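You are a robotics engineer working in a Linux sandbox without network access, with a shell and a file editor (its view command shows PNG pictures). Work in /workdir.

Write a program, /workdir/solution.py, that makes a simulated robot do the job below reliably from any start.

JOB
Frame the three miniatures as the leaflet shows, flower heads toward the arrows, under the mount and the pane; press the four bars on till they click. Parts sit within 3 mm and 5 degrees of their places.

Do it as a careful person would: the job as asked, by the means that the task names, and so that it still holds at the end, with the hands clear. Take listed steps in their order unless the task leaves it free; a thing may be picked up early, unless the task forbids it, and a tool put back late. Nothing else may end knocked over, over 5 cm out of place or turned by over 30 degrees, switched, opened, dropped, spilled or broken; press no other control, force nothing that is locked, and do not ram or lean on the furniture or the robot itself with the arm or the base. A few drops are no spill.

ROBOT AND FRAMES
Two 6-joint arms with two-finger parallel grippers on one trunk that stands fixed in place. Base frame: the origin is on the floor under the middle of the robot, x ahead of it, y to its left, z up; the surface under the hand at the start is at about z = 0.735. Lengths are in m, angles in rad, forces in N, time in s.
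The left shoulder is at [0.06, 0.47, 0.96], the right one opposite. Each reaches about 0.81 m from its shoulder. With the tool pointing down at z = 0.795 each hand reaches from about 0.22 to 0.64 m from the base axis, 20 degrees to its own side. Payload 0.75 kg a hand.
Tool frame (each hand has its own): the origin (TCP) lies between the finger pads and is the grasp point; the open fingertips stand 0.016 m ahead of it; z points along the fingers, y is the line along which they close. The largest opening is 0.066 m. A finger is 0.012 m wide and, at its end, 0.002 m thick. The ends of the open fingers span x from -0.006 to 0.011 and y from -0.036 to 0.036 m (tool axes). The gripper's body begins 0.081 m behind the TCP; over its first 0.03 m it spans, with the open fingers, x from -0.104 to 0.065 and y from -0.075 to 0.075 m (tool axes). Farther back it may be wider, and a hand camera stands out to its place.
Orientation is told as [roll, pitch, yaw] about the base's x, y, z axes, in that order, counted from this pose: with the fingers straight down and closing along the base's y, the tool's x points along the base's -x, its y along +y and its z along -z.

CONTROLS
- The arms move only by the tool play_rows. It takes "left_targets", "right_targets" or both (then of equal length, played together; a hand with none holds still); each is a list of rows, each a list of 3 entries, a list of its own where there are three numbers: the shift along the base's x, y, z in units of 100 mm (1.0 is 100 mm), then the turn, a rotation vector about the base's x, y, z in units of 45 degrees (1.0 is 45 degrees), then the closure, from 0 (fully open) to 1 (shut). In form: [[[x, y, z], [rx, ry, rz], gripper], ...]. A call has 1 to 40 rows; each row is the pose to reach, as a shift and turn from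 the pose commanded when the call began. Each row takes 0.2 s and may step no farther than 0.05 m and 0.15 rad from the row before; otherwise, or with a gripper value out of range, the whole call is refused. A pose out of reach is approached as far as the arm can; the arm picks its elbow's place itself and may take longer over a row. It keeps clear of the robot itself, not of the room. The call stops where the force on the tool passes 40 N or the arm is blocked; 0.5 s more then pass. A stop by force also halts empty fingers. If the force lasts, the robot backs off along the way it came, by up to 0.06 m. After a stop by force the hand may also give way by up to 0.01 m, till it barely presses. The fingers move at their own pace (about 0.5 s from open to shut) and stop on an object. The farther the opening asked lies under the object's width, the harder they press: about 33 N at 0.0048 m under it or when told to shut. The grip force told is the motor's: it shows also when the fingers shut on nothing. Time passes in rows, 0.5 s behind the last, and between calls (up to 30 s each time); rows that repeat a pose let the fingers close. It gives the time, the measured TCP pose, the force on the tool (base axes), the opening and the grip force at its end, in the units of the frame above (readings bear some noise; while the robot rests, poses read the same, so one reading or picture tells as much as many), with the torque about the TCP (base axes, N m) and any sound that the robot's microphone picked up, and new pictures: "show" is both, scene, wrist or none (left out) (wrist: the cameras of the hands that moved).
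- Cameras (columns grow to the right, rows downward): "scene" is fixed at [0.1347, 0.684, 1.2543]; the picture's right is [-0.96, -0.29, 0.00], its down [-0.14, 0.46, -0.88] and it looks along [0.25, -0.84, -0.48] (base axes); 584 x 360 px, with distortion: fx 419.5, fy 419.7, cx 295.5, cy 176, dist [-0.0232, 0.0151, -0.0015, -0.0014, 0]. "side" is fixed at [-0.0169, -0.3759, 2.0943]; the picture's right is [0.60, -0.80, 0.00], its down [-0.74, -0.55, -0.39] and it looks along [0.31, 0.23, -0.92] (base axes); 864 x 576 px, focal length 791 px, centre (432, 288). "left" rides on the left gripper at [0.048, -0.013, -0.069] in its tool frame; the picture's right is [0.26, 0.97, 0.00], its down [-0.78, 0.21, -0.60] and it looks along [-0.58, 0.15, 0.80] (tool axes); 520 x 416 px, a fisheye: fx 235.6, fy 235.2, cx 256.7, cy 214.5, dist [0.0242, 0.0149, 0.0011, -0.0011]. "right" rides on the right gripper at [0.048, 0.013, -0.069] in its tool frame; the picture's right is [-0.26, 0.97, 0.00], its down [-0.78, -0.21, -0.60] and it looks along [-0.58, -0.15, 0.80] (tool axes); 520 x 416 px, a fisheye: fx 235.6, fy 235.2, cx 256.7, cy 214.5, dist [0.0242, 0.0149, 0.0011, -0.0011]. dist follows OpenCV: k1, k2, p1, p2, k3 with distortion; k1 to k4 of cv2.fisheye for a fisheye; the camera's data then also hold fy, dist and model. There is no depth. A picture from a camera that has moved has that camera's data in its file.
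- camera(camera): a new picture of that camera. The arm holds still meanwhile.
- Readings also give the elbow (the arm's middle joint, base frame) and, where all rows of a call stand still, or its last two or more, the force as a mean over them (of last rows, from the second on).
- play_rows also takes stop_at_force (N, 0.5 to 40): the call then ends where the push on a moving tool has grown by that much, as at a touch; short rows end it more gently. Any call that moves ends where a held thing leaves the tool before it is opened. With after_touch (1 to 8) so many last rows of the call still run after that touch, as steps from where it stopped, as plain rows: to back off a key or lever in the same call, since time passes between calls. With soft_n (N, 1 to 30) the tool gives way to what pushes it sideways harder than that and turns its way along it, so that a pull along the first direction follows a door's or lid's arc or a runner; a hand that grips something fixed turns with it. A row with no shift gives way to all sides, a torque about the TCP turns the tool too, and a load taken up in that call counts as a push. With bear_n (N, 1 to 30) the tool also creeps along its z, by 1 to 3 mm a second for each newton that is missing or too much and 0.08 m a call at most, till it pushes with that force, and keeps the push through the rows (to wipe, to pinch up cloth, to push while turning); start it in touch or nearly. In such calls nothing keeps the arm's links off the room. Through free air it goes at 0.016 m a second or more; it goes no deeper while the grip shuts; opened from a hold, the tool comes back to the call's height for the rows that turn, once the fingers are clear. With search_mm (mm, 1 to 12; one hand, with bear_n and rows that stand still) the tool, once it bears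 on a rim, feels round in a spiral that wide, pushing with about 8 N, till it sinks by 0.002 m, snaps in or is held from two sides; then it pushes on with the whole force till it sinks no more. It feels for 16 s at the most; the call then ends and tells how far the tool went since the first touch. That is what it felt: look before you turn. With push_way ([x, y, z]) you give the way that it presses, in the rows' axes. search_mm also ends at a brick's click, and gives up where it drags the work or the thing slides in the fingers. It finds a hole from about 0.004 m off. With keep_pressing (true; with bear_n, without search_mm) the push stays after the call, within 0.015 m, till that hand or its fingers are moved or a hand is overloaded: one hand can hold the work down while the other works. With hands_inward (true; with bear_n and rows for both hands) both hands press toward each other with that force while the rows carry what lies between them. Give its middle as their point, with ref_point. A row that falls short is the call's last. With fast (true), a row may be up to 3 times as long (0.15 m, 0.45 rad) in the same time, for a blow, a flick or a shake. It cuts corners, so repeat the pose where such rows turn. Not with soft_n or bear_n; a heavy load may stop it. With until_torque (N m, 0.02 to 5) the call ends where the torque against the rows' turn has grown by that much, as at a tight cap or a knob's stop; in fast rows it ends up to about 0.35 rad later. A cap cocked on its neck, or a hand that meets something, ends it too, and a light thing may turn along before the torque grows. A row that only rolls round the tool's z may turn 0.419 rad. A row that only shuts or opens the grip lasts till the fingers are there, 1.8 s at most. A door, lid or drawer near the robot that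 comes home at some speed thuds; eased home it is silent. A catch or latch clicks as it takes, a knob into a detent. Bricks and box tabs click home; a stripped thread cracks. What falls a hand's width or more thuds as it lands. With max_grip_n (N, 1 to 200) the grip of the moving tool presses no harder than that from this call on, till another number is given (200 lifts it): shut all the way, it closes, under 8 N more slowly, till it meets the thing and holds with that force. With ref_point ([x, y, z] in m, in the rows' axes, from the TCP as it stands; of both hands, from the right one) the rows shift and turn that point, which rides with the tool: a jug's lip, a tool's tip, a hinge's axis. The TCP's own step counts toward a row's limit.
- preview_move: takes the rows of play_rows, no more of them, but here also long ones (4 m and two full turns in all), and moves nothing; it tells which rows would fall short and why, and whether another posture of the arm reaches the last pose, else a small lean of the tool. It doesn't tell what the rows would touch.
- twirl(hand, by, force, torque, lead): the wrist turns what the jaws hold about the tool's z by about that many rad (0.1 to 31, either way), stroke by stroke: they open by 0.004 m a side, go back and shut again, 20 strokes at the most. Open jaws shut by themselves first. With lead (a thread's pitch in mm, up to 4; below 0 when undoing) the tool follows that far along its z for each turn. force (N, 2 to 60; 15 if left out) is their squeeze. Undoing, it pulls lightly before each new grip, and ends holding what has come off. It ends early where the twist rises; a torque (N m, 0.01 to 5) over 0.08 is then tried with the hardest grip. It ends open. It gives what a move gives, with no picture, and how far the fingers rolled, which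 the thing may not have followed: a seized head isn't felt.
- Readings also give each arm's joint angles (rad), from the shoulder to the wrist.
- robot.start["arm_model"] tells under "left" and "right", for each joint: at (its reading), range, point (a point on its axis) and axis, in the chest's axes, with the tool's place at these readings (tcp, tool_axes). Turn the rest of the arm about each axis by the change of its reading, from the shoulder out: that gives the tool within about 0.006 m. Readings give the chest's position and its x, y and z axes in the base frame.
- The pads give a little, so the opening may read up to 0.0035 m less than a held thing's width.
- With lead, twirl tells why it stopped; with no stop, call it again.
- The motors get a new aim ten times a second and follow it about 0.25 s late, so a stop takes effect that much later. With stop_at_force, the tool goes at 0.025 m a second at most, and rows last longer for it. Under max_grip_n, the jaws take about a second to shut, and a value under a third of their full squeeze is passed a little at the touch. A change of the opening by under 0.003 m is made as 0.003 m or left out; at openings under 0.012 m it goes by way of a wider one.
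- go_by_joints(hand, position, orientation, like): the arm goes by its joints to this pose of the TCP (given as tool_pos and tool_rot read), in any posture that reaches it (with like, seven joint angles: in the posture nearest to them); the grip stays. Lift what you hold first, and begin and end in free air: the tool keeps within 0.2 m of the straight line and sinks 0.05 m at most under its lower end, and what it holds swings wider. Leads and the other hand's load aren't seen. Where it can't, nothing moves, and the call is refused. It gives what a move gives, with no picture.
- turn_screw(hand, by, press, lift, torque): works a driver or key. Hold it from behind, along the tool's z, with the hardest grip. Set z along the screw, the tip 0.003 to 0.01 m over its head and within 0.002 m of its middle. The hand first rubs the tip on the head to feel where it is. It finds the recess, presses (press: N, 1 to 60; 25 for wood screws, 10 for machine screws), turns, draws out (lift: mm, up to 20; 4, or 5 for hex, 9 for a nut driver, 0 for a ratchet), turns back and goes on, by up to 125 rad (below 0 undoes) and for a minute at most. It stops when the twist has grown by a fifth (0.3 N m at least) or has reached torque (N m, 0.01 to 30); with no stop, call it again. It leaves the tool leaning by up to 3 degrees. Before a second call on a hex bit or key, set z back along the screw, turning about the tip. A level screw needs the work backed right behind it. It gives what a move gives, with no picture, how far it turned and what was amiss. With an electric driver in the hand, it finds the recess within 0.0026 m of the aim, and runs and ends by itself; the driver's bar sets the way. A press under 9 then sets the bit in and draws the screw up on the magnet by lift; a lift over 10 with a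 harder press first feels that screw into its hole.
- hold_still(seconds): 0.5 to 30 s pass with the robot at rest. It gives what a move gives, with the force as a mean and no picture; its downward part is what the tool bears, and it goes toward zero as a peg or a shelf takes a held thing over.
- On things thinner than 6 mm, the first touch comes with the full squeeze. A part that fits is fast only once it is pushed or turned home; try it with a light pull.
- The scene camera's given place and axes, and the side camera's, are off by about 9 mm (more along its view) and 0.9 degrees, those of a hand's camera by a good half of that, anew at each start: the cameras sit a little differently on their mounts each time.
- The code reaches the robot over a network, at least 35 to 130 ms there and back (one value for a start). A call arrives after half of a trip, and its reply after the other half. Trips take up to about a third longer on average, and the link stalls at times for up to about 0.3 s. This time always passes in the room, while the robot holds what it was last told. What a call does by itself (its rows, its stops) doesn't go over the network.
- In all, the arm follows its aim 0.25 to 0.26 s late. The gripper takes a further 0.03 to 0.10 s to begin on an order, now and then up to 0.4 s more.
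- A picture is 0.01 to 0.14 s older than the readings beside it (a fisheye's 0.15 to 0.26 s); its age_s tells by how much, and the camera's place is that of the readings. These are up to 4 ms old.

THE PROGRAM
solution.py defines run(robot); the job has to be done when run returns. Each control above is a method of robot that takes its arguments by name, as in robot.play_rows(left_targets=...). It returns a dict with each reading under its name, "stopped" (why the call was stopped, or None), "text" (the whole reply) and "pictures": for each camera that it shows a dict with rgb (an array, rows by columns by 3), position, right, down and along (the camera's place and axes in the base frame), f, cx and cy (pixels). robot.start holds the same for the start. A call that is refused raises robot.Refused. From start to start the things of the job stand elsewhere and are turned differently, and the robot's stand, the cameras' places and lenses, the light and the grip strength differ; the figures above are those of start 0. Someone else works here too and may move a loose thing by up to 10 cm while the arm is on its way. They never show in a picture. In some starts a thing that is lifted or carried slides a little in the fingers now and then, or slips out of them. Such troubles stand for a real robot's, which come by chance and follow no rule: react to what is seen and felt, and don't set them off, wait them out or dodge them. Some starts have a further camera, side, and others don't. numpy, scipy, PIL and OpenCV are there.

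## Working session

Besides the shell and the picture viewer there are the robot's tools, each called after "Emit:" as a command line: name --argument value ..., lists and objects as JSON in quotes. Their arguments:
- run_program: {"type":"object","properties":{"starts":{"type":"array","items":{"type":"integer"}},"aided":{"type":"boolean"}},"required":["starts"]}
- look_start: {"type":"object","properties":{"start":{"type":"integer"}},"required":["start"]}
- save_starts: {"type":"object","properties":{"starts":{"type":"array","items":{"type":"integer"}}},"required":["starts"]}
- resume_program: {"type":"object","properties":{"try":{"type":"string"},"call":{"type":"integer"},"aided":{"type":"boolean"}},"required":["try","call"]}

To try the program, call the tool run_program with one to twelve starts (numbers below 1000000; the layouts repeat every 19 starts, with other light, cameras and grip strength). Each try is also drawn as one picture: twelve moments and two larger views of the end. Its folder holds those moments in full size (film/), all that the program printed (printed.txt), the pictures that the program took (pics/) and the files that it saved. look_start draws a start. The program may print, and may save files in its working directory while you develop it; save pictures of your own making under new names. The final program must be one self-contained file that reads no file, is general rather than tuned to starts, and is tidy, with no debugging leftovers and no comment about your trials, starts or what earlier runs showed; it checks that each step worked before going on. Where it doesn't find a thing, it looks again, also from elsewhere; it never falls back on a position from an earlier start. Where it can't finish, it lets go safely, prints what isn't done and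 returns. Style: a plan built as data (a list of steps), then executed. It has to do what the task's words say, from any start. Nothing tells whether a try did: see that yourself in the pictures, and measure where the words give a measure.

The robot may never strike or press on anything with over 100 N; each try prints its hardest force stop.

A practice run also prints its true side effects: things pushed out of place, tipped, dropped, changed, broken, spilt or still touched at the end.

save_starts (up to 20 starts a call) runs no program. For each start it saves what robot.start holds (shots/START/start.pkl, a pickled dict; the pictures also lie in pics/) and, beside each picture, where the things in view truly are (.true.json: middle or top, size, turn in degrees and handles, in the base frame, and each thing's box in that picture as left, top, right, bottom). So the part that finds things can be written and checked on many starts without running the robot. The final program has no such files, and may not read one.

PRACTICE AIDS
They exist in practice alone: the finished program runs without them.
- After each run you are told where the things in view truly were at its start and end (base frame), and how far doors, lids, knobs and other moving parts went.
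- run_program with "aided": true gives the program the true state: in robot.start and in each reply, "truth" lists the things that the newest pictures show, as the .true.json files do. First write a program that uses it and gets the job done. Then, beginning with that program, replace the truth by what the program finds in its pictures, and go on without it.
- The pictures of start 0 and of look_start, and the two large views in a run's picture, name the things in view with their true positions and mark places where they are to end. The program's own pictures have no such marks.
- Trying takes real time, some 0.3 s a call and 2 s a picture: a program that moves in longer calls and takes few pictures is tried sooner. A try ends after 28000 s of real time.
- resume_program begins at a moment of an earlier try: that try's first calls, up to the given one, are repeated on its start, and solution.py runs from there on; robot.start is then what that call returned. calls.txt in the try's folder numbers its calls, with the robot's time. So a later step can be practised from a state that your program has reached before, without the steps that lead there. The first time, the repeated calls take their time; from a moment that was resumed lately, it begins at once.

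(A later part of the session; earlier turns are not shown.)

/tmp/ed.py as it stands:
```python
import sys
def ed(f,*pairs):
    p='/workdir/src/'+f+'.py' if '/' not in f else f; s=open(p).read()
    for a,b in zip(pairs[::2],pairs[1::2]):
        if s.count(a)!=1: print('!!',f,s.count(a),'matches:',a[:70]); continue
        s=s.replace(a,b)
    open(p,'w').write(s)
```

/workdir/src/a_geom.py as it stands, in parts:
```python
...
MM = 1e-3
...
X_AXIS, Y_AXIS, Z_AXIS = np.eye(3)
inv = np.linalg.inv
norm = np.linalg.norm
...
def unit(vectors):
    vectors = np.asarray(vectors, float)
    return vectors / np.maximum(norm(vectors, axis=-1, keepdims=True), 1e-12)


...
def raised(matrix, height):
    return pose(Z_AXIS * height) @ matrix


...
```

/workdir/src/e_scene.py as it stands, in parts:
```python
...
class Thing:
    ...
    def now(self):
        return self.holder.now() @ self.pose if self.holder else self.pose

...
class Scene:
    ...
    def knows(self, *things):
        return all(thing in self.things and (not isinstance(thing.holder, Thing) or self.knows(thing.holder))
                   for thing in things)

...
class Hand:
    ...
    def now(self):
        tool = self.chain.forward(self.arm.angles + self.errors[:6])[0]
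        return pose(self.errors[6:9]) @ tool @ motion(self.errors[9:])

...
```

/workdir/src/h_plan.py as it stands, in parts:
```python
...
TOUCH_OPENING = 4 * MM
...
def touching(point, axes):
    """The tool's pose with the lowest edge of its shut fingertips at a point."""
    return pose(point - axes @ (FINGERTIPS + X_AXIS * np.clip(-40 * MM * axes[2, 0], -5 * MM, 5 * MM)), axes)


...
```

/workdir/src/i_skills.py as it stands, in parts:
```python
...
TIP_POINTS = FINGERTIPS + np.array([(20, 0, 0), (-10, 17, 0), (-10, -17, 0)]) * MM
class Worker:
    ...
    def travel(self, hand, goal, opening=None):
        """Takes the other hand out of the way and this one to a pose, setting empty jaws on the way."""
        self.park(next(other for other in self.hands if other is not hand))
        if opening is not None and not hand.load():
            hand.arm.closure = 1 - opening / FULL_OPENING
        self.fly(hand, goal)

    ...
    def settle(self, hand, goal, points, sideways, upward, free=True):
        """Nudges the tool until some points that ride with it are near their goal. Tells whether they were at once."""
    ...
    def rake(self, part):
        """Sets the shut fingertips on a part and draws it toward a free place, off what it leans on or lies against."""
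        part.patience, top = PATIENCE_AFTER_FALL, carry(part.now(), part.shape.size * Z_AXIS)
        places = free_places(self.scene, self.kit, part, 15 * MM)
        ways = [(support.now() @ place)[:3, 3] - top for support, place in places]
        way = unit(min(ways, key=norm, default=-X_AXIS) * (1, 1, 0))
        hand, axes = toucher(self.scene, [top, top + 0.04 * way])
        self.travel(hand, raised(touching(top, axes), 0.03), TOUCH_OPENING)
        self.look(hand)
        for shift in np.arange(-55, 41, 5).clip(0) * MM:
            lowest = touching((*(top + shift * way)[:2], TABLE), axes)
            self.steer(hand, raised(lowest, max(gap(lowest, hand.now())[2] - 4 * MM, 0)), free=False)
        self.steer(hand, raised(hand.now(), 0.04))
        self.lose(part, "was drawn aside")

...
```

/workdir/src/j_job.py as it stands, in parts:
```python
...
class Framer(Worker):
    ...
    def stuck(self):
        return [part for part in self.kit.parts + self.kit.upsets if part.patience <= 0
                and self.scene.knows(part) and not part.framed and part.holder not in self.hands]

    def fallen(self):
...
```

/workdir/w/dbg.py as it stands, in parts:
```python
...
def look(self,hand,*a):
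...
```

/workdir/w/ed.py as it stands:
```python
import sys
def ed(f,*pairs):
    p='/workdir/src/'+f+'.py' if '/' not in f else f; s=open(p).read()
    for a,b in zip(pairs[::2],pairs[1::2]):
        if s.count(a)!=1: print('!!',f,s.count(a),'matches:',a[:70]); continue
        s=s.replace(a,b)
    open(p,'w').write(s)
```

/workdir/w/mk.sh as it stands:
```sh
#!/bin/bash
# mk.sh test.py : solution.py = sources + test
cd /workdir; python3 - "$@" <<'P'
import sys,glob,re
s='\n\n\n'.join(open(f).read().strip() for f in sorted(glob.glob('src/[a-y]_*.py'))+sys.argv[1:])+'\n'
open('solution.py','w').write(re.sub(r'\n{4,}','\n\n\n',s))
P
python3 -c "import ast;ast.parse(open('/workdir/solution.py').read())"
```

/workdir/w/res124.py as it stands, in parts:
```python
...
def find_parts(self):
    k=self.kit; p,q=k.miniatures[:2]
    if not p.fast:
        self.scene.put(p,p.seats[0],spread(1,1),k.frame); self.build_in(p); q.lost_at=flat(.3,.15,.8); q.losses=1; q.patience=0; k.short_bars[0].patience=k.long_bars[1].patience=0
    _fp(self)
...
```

```bash
cd /workdir; grep -v "^ L\|^     " runs/030_start124/log.txt | cut -c1-150 | awk 'NR<16 || /^[=a-z]|found|TRUTH/ || NR%3==0'
```

```text
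   found frame [347.5  73.6 735. ] -89 tilt 0
   found leaflet [487.3 100.3 736.5] -87 tilt 76
   hues [[9.0, -0.0, 4.0], [1.0, 3.0, -3.0], [1.0, -14.0, 15.0]]
   found purple miniature [289.8 153.7 752.2] -63 tilt 17
   found yellow miniature [234.2 363.5 743.3] -96 tilt 0
   found first short bar [453.5  18.5 737.4] -106 tilt 1
   found pane [409.7 347.8 745.1] -96 tilt 0
   found one board [ 346.7 -236.2  734.9] -88 tilt 0
   found first long bar [ 371.2 -235.9  738.9] -88 tilt 2
   found second short bar [ 319.5 -172.6  739.7] -122 tilt 2
   TRUTH leaflet [ 574. -165. 1417.] -90.0 0
   found second long bar [ 516.1 -282.5  741.6] -63 tilt 4
   found other board [316.2 353.4 735. ] -95 tilt 0
   found mount [317.1 354.3 751.1] -95 tilt 0
== rake second long bar [ 516.8 -283.6  739.3]
   [ 516.4 -283.6  764. ] [-0.2  0.   4.2]
   [ 517.  -283.5  751.3] [0.1 0.  7.5]
   [ 519.2 -283.   750.9] [ 1.5  2.1 11.9]
   [ 519.5 -282.8  751.1] [-4.  -2.3  7.4]
   [ 511.2 -279.2  751.1] [14.6  3.3  4.7]
   [ 496.4 -270.4  752.2] [14.4  5.2 -1.6]
   [ 489.7 -265.3  792.5] [-1.4 -0.8 -7.8]
free what cannot be taken up: the second long bar was drawn aside
   TRUTH long frame bar [ 500. -270.  746.] -62.0 4
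   found second long bar [ 496.9 -266.4  741. ] -63 tilt 5
== rake first short bar [455.7  18.  735.3]
   TRUTH short frame bar [441. -35. 741.] -18.0 0
   [460.8  17.8 781.3] [ 4.5 -5.8  2.8]
   [458.6  19.4 773. ] [-5.1  7.7  4.8]
   [459.3  18.7 770.5] [ 0.5 -1.1  3.5]
   [458.7  19.2 766.1] [-2.5  2.8  3.7]
   [463.9  23.1 761.3] [-5.4  7.1  4.6]
   [477.4  29.2 756.5] [-6.2  7.5  3.9]
   [490.5  36.  753.7] [-8.   8.8  4.5]
free what cannot be taken up: the first short bar was drawn aside
   found first short bar [437.6 -30.9 737. ] -108 tilt 1
== pick purple miniature left grip [ 0.   3.8 17.2] lean 0 roll 0 on table from [289.4 153.7 754. ] to [289.4 153.7 754. ]
== lay purple miniature left grip [ 0.1  3.7 18.1] lean -0 roll 1 on table from [292.3 155.4 784. ] to [500. 400. 735.]
lay the purple miniature in: the purple miniature slid in the jaws
== lay purple miniature left grip [ 0.7  4.9 16.1] lean -3 roll 2 on table from [496.4 397.8 776.6] to [500. 400. 735.]
   ->lower True
   TRUTH purple agapanthus miniature [506. 395. 738.] 0.0 0
== pick purple miniature left grip [ 3.8  0.  17.2] lean 0 roll 0 on table from [502.2 399.4 735.2] to [502.2 399.4 735.2]
== lay purple miniature left grip [ 2.8  0.  16.7] lean -0 roll -0 on frame from [501.4 398.2 766. ] to [359.   66.7 749.1]
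   TRUTH purple agapanthus miniature [360.  64. 752.] -95.0 0
robot time 678 real 452 cpu 131 looks 53
```

```bash
cd /workdir/w; python3 - <<'E'
from ed import ed
ed('i_skills','''        ways = [(support.now() @ place)[:3, 3] - top for support, place in places]
        way = unit(min(ways, key=norm, default=-X_AXIS) * (1, 1, 0))
''','''        ways = [((support.now() @ place)[:3, 3] - top) * (1, 1, 0) for support, place in places]
        way = unit(min(ways, key=lambda way: abs(norm(way) - 0.035), default=-X_AXIS))
''',
'np.arange(-55, 41, 5).clip(0)','np.arange(-40, 41, 5).clip(0)',
'hand.now())[2] - 4 * MM, 0)','hand.now())[2] - 6.5 * MM, 0)')
ed('j_job','''        return [part for part in self.kit.parts + self.kit.upsets if part.patience <= 0
                and self.scene.knows(part) and not part.framed and part.holder not in self.hands]
''','''        """The parts beside the frame that could not be taken up where they lie."""
        frame = self.kit.frame
        return [part for part in self.kit.parts + self.kit.upsets
                if part.patience <= 0 and self.scene.knows(part) and part.holder not in self.hands
                and (abs(inv(frame.now()) @ part.now())[:2, 3] > frame.shape.size[:2]).any()]
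''')
ed('/workdir/w/res124.py','k.short_bars[0].patience=k.long_bars[1].patience=0','k.short_bars[0].patience=0')
E
cd ..; w/mk.sh w/dbg.py w/res124.py
```

```text
(no output)
```

Emit:
resume_program --try "027_start124" --call 135 --aided true

```text
start 124: the program ran to its end; ended at 673 s after 216 calls; force stops 0; side effects: none; picture: runs/031_start124/film.png
truly, at the start (base frame, m): triple picture frame middle [0.361, 0.064, 0.751], turned -94.0 degrees; pink cosmos miniature middle [0.23, 0.281, 0.749], turned -96.0 degrees; purple agapanthus miniature middle [0.247, 0.44, 0.749], turned -96.0 degrees; yellow daisy miniature middle [0.239, 0.36, 0.749], turned -96.0 degrees; green window mount middle [0.323, 0.352, 0.75], turned -96.0 degrees; clear pane middle [0.413, 0.342, 0.75], turned -96.0 degrees; long frame bar middle [0.519, -0.287, 0.745], turned -63.0 degrees; long frame bar middle [0.373, -0.238, 0.747], turned -88.0 degrees; short frame bar middle [0.459, 0.014, 0.741], turned -16.0 degrees; short frame bar middle [0.322, -0.175, 0.747], turned -33.0 degrees; board for pictures middle [0.323, 0.352, 0.742], turned -96.0 degrees; leaflet middle [0.559, 0.083, 0.882], turned -90.0 degrees; board for frame bars middle [0.349, -0.239, 0.738], turned -88.0 degrees; leaflet middle [0.574, -0.165, 1.417], turned -90.0 degrees
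truly, at the end (base frame, m): triple picture frame middle [0.361, 0.063, 0.751], turned -95.0 degrees; pink cosmos miniature middle [0.365, 0.124, 0.752], turned -94.0 degrees; purple agapanthus miniature middle [0.361, 0.063, 0.752], turned -94.0 degrees; yellow daisy miniature middle [0.239, 0.36, 0.749], turned -96.0 degrees; green window mount middle [0.323, 0.352, 0.75], turned -96.0 degrees; clear pane middle [0.413, 0.342, 0.75], turned -96.0 degrees; long frame bar middle [0.519, -0.287, 0.745], turned -63.0 degrees; long frame bar middle [0.373, -0.238, 0.747], turned -88.0 degrees; short frame bar middle [0.46, 0.012, 0.741], turned -16.0 degrees; short frame bar middle [0.322, -0.175, 0.747], turned -33.0 degrees; board for pictures middle [0.323, 0.352, 0.742], turned -96.0 degrees; board for frame bars middle [0.349, -0.239, 0.738], turned -88.0 degrees
free what cannot be taken up: the purple miniature was drawn aside
free what cannot be taken up: the first short bar was drawn aside
lay the purple miniature in: the purple miniature is not where it was
lay the purple miniature in: the purple miniature lies otherwise than it seemed from afar
lay the purple miniature in: the purple miniature is not where it was
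free what cannot be taken up: the purple miniature was drawn aside
Done.
robot time 673 real 388 cpu 124 looks 46
```

```bash
cd /workdir; d=$(ls -d runs/03*_start124 | tail -1); sed -n '/== rake/,$p' $d/log.txt | grep -v "^ L\|^     " | cut -c1-150
```

```text
== rake purple miniature [288.6 153.6 753.7]
   [292.6 153.1 790.3] [-6.9 10.5  1.4]
   [291.8 150.9 789. ] [-3.6  3.4  3.7]
   [292.1 152.8 786.7] [ 1.  -3.5  4.3]
   [291.2 153.1 785.3] [ 3.4 -2.2  4.2]
   [292.  153.1 783.1] [-5.   5.3  4. ]
   [292.1 152.7 781.9] [-4.4  7.   3. ]
   [292.3 152.5 780. ] [-4.2  7.1  4.1]
   [291.5 153.  777.7] [ 2.7 -2.8  4.4]
   [291.9 152.6 775.4] [-5.6  6.1  3.8]
   [287.1 150.6 773.3] [ 1.6 -1.1  4.3]
   [282.6 148.6 771.3] [ 1.8 -2.7  5.2]
   [278.1 146.2 769.4] [ 2.8 -2.9  5.5]
   [272.3 144.3 767.2] [ 2.1 -2.3  4.1]
   [269.1 141.2 766. ] [-3.9  8.2  2.9]
   [263.7 141.  763.7] [ 1.  -0.2  3.3]
   [260.  138.5 762.5] [ 2.6 -3.2  3.4]
   [255.5 136.3 761.3] [ 2.9 -4.1  3.8]
   [257.  136.5 806.7] [-1.6  2.4 -6.8]
free what cannot be taken up: the purple miniature was drawn aside
   found purple miniature [292.8 155.2 737.1] -64 tilt 1
== rake first short bar [455.4  17.3 735.4]
   [460.8  14.9 782.7] [ 1.3 -2.2  4.5]
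   [460.9  15.5 780.3] [ 2.2 -2.5  4. ]
   [460.9  15.8 778.1] [ 2.6 -1.9  4.5]
   [460.4  15.8 775.6] [ 0.6 -1.2  3.7]
   [460.8  15.6 773.1] [ 0.3 -1.8  3.2]
   [460.1  16.1 769.1] [-1.   0.5  4.4]
   [460.5  16.3 766.1] [ 0.5 -1.1  4. ]
   [459.9  16.8 761.6] [-2.5  2.1  3.4]
   [459.7  16.8 757.5] [-2.4  2.6  4.7]
   [461.2  10.8 754.1] [-8.9 13.5  3.4]
   [461.6   4.7 752.3] [-9.6 13.2  4. ]
   [463.1   0.  751.1] [-8.8 13.4  5.4]
   [464.2  -4.7 751. ] [-8.7 14.6  4.3]
   [465.  -10.7 751.2] [-10.   16.3   4.9]
   [464.9 -14.2 751. ] [-9.3 14.1  5.4]
   [465.1 -20.2 749.3] [-9.7 16.   3.2]
   [464.5 -24.1 746.6] [-9.7 15.6  3.3]
   [466.4 -24.9 791.9] [-1.7  1.7 -6.4]
free what cannot be taken up: the first short bar was drawn aside
   found first short bar [455.   14.1 738.1] -107 tilt 4
== pick purple miniature left grip [-0.  -6.8 17.2] lean 0 roll 0 on table from [292.7 155.4 737.1] to [292.7 155.4 737.1]
lay the purple miniature in: the purple miniature is not where it was
   found purple miniature [289.7 153.2 751.9] -65 tilt 21
== pick purple miniature left grip [ 0.   3.8 17.2] lean 0 roll 0 on table from [289.7 153.2 751.9] to [289.7 153.2 751.9]
lay the purple miniature in: the purple miniature lies otherwise than it seemed from afar
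== pick purple miniature left grip [ 0.   3.8 17.2] lean 0 roll 0 on table from [291.2 153.6 751. ] to [291.2 153.6 751. ]
lay the purple miniature in: the purple miniature is not where it was
   found purple miniature [292.5 155.5 738.2] -62 tilt 1
== rake purple miniature [292.5 155.5 738.2]
   [289.6 155.5 773.4] [-5.1  5.8  3. ]
   [289.6 154.7 769.8] [ 1.  -0.6  3.7]
   [291.3 153.  767.1] [1.4 0.7 3.9]
   [289.  155.5 761.7] [1.  0.4 2.8]
   [289.  155.  756.8] [-4.6  4.9  4.3]
   [289.1 155.1 751.7] [-4.1  6.7  3.3]
   [289.8 154.3 747.4] [-4.1  4.3  4.5]
   [289.9 155.1 742.9] [-3.9  5.3  3.8]
   [290.  154.9 740.9] [-5.1  7.5 11.2]
   [290.1 154.6 740.9] [ 6.9 -1.6 16.2]
   [289.8 154.  740.8] [11.9 -1.3 13.5]
   [285.  150.3 740.6] [12.5 -2.9 12.4]
   [278.6 146.5 740.5] [ 8.8 -2.4  8.9]
   [275.9 145.2 740.6] [13.  -5.8 10.9]
   [267.9 142.2 740.7] [ 5.  -0.8  6.4]
   [266.8 141.3 740.4] [10.2  0.7 11.8]
   [259.6 138.9 740.4] [ 5.2 -0.4  8.7]
   [260.  139.  782.5] [-1.   0.2 -7.5]
free what cannot be taken up: the purple miniature was drawn aside
   TRUTH purple agapanthus miniature [262. 136. 738.] -78.0 0
   found purple miniature [257.4 138.8 735.1] -77 tilt 0
== pick purple miniature left grip [ 5.2  0.  17.2] lean 5 roll 0 on table from [257.4 138.8 735.1] to [257.4 138.8 735.1]
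== lay purple miniature left grip [ 4.5 -0.  17.6] lean 5 roll 0 on frame from [257.5 138.  765.8] to [357.6  66.3 749.2]
   ->lower True
   TRUTH purple agapanthus miniature [361.  63. 752.] -94.0 0
Done.
robot time 673 real 388 cpu 124 looks 46
```

```bash
cd /workdir/w; python3 - <<'E'
from ed import ed
ed('i_skills','''        self.travel(hand, raised(touching(top, axes), 0.03), TOUCH_OPENING)
        self.look(hand)
''','''        self.travel(hand, raised(touching(top, axes), 0.06), TOUCH_OPENING)
        self.look(hand)
        for height in (0.045, 0.035, 0.025):
            self.settle(hand, raised(touching(top, axes), height), TIP_POINTS, 2 * MM, 1.5 * MM)
''')
E
cd ..; w/mk.sh w/dbg.py w/res124.py
```

```text
(no output)
```

Emit:
resume_program --try "027_start124" --call 135 --aided true

```text
start 124: the program ran to its end; ended at 553 s after 164 calls; force stops 0; side effects: none; picture: runs/032_start124/film.png
truly, at the start (base frame, m): triple picture frame middle [0.361, 0.064, 0.751], turned -94.0 degrees; pink cosmos miniature middle [0.23, 0.281, 0.749], turned -96.0 degrees; purple agapanthus miniature middle [0.247, 0.44, 0.749], turned -96.0 degrees; yellow daisy miniature middle [0.239, 0.36, 0.749], turned -96.0 degrees; green window mount middle [0.323, 0.352, 0.75], turned -96.0 degrees; clear pane middle [0.413, 0.342, 0.75], turned -96.0 degrees; long frame bar middle [0.519, -0.287, 0.745], turned -63.0 degrees; long frame bar middle [0.373, -0.238, 0.747], turned -88.0 degrees; short frame bar middle [0.459, 0.014, 0.741], turned -16.0 degrees; short frame bar middle [0.322, -0.175, 0.747], turned -33.0 degrees; board for pictures middle [0.323, 0.352, 0.742], turned -96.0 degrees; leaflet middle [0.559, 0.083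, 0.882], turned -90.0 degrees; board for frame bars middle [0.349, -0.239, 0.738], turned -88.0 degrees; leaflet middle [0.574, -0.165, 1.417], turned -90.0 degrees
truly, at the end (base frame, m): triple picture frame middle [0.361, 0.063, 0.751], turned -95.0 degrees; pink cosmos miniature middle [0.365, 0.124, 0.752], turned -95.0 degrees; purple agapanthus miniature middle [0.361, 0.064, 0.752], turned -95.0 degrees; yellow daisy miniature middle [0.239, 0.36, 0.749], turned -96.0 degrees; green window mount middle [0.323, 0.352, 0.75], turned -96.0 degrees; clear pane middle [0.413, 0.342, 0.75], turned -96.0 degrees; long frame bar middle [0.519, -0.287, 0.745], turned -63.0 degrees; long frame bar middle [0.373, -0.238, 0.747], turned -88.0 degrees; short frame bar middle [0.439, -0.052, 0.741], turned -20.0 degrees; short frame bar middle [0.322, -0.175, 0.747], turned -33.0 degrees; board for pictures middle [0.323, 0.352, 0.742], turned -96.0 degrees; board for frame bars middle [0.349, -0.239, 0.738], turned -88.0 degrees
free what cannot be taken up: the purple miniature was drawn aside
free what cannot be taken up: the first short bar was drawn aside
Done.
robot time 553 real 233 cpu 60 looks 33
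```

```bash
cd /workdir; d=$(ls -d runs/03*_start124 | tail -1); sed -n '/== rake/,$p' $d/log.txt | grep -v "^ L\|^     " | cut -c1-150
```

```text
== rake purple miniature [287.5 153.5 753.8]
   [290.  153.7 780.9] [ 2.8 -1.1  5.1]
   [289.7 154.  776.7] [ 3.  -3.1  4.1]
   [289.4 153.8 771.2] [-1.   1.7  3.4]
   [289.7 153.3 766.7] [-1.2  1.4  4.3]
   [289.5 153.2 762.6] [ 0.7 -1.7  4.3]
   [289.7 153.5 757.9] [-5.3  7.3  4.5]
   [290.2 152.7 756.4] [-6.7  8.1 10. ]
   [289.7 153.6 754.6] [0.5 0.1 3.4]
   [290.6 152.2 751.5] [-3.5  6.4  3.4]
   [285.9 150.7 748.6] [ 3.1 -3.5  4.7]
   [281.2 148.3 746.6] [ 4.6 -2.4  5.1]
   [277.1 146.4 744.6] [ 4.  -2.5  7.3]
   [273.4 143.3 743.2] [ 3.3 -2.7  7.5]
   [268.7 142.2 740.5] [ 3.6 -3.  10.6]
   [268.5 141.8 740.5] [ 6.4 -0.7 13.7]
   [264.4 138.4 740.1] [ 8.1 -3.8  9.3]
   [260.6 136.5 740.1] [10.2 -5.  10.3]
   [261.6 133.4 784.8] [-2.3  2.6 -7.3]
free what cannot be taken up: the purple miniature was drawn aside
   TRUTH purple agapanthus miniature [284. 147. 738.] -74.0 0
   found purple miniature [278.8 150.  735.1] -74 tilt 1
== rake first short bar [455.1  18.2 735.2]
   [458.3  17.7 770.2] [ 3.  -5.   2.7]
   [458.7  16.3 765.8] [-4.8  6.   4.6]
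   [458.5  16.6 759.8] [-6.6  7.9  4.9]
   [458.5  17.5 753.6] [-7.4 11.3  5.2]
   [458.3  17.6 746.9] [-7.2 12.1  4.8]
   [458.2  17.3 740.8] [-8.6 11.   5.6]
   [458.3  16.9 738. ] [-8.4 10.3  5.5]
   [458.7  16.5 738.3] [-6.4  8.9  4.1]
   [458.1  16.3 738.2] [ 2.5 -5.6  3.8]
   [459.   12.6 738.1] [-9.1 13.2  4.9]
   [459.8   8.2 738.6] [-9.6 13.9  4.4]
   [459.7   2.5 738. ] [-9.  13.8  3.7]
   [460.8  -2.5 738.2] [-9.5 14.1  5.5]
   [462.3  -6.8 739.9] [-9.7 15.2  4.7]
   [463.2 -11.5 740.3] [-10.1  15.1   6.1]
   [463.9 -17.3 740.3] [-9.8 16.1  5.3]
   [463.9 -21.9 739.8] [-10.   16.    5.7]
   [464.5 -23.8 785. ] [  7.9 -11.   -6.3]
free what cannot be taken up: the first short bar was drawn aside
   TRUTH short frame bar [439. -52. 741.] -20.0 0
   found first short bar [434.5 -47.4 737.3] -109 tilt 2
== pick purple miniature left grip [-2.   0.  18.5] lean -10 roll 0 on table from [278.9 149.8 734.9] to [278.9 149.8 734.9]
== lay purple miniature left grip [-2.9  0.1 18.1] lean -10 roll -0 on frame from [277.7 149.1 767.4] to [357.2  66.4 749.1]
   ->lower True
   TRUTH purple agapanthus miniature [361.  64. 752.] -95.0 0
Done.
robot time 553 real 233 cpu 60 looks 33
```

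```bash
cd /workdir; w/mk.sh; awk 'length>120' solution.py; wc solution.py; diff solution.py w/final_027.py | head -200; grep -n "open(\|savez\|imwrite\|truth" solution.py
```

```text
  2265  13604 111373 solution.py
1115d1114
< PATIENCE, PATIENCE_AFTER_FALL = 8, 3
1155,1156c1154
<     from then on it counts as a piece of the frame, to which it adds the shape `inlaid`. `patience` counts down
<     the attempts to take it up where it lies.
---
>     from then on it counts as a piece of the frame, to which it adds the shape `inlaid`.
1163d1160
<     patience: int = PATIENCE
1264d1260
<     patience: int = PATIENCE_AFTER_FALL
1722d1717
<             part.patience = PATIENCE_AFTER_FALL
1815d1809
<         part.patience = type(part).patience
1889d1882
<             upset.patience -= 1
1905,1921d1897
<     def rake(self, part):
<         """Sets the shut fingertips on a part and draws it toward a free place, off what it leans on or lies against."""
<         part.patience, top = PATIENCE_AFTER_FALL, carry(part.now(), part.shape.size * Z_AXIS)
<         places = free_places(self.scene, self.kit, part, 15 * MM)
<         ways = [((support.now() @ place)[:3, 3] - top) * (1, 1, 0) for support, place in places]
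<         way = unit(min(ways, key=lambda way: abs(norm(way) - 0.035), default=-X_AXIS))
<         hand, axes = toucher(self.scene, [top, top + 0.04 * way])
<         self.travel(hand, raised(touching(top, axes), 0.06), TOUCH_OPENING)
<         self.look(hand)
<         for height in (0.045, 0.035, 0.025):
<             self.settle(hand, raised(touching(top, axes), height), TIP_POINTS, 2 * MM, 1.5 * MM)
<         for shift in np.arange(-40, 41, 5).clip(0) * MM:
<             lowest = touching((*(top + shift * way)[:2], TABLE), axes)
<             self.steer(hand, raised(lowest, max(gap(lowest, hand.now())[2] - 6.5 * MM, 0)), free=False)
<         self.steer(hand, raised(hand.now(), 0.04))
<         self.lose(part, "was drawn aside")
< 
2061,2067d2036
<     def stuck(self):
<         """The parts beside the frame that could not be taken up where they lie."""
<         frame = self.kit.frame
<         return [part for part in self.kit.parts + self.kit.upsets
<                 if part.patience <= 0 and self.scene.knows(part) and part.holder not in self.hands
<                 and (abs(inv(frame.now()) @ part.now())[:2, 3] > frame.shape.size[:2]).any()]
< 
2137d2105
<             part.patience -= 1
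2143c2111
<             hopeless = (framed and part.held_too_deep()) or (not self.lay(part, leg) and framed)
---
>             stuck = (framed and part.held_too_deep()) or (not self.lay(part, leg) and framed)
2147,2148c2115,2116
<             hopeless = False
<         if hopeless:
---
>             stuck = False
>         if stuck:
2245d2212
<         Step("free what cannot be taken up", lambda: framer.rake(framer.stuck()[0]), lambda: not framer.stuck(), 5),
```

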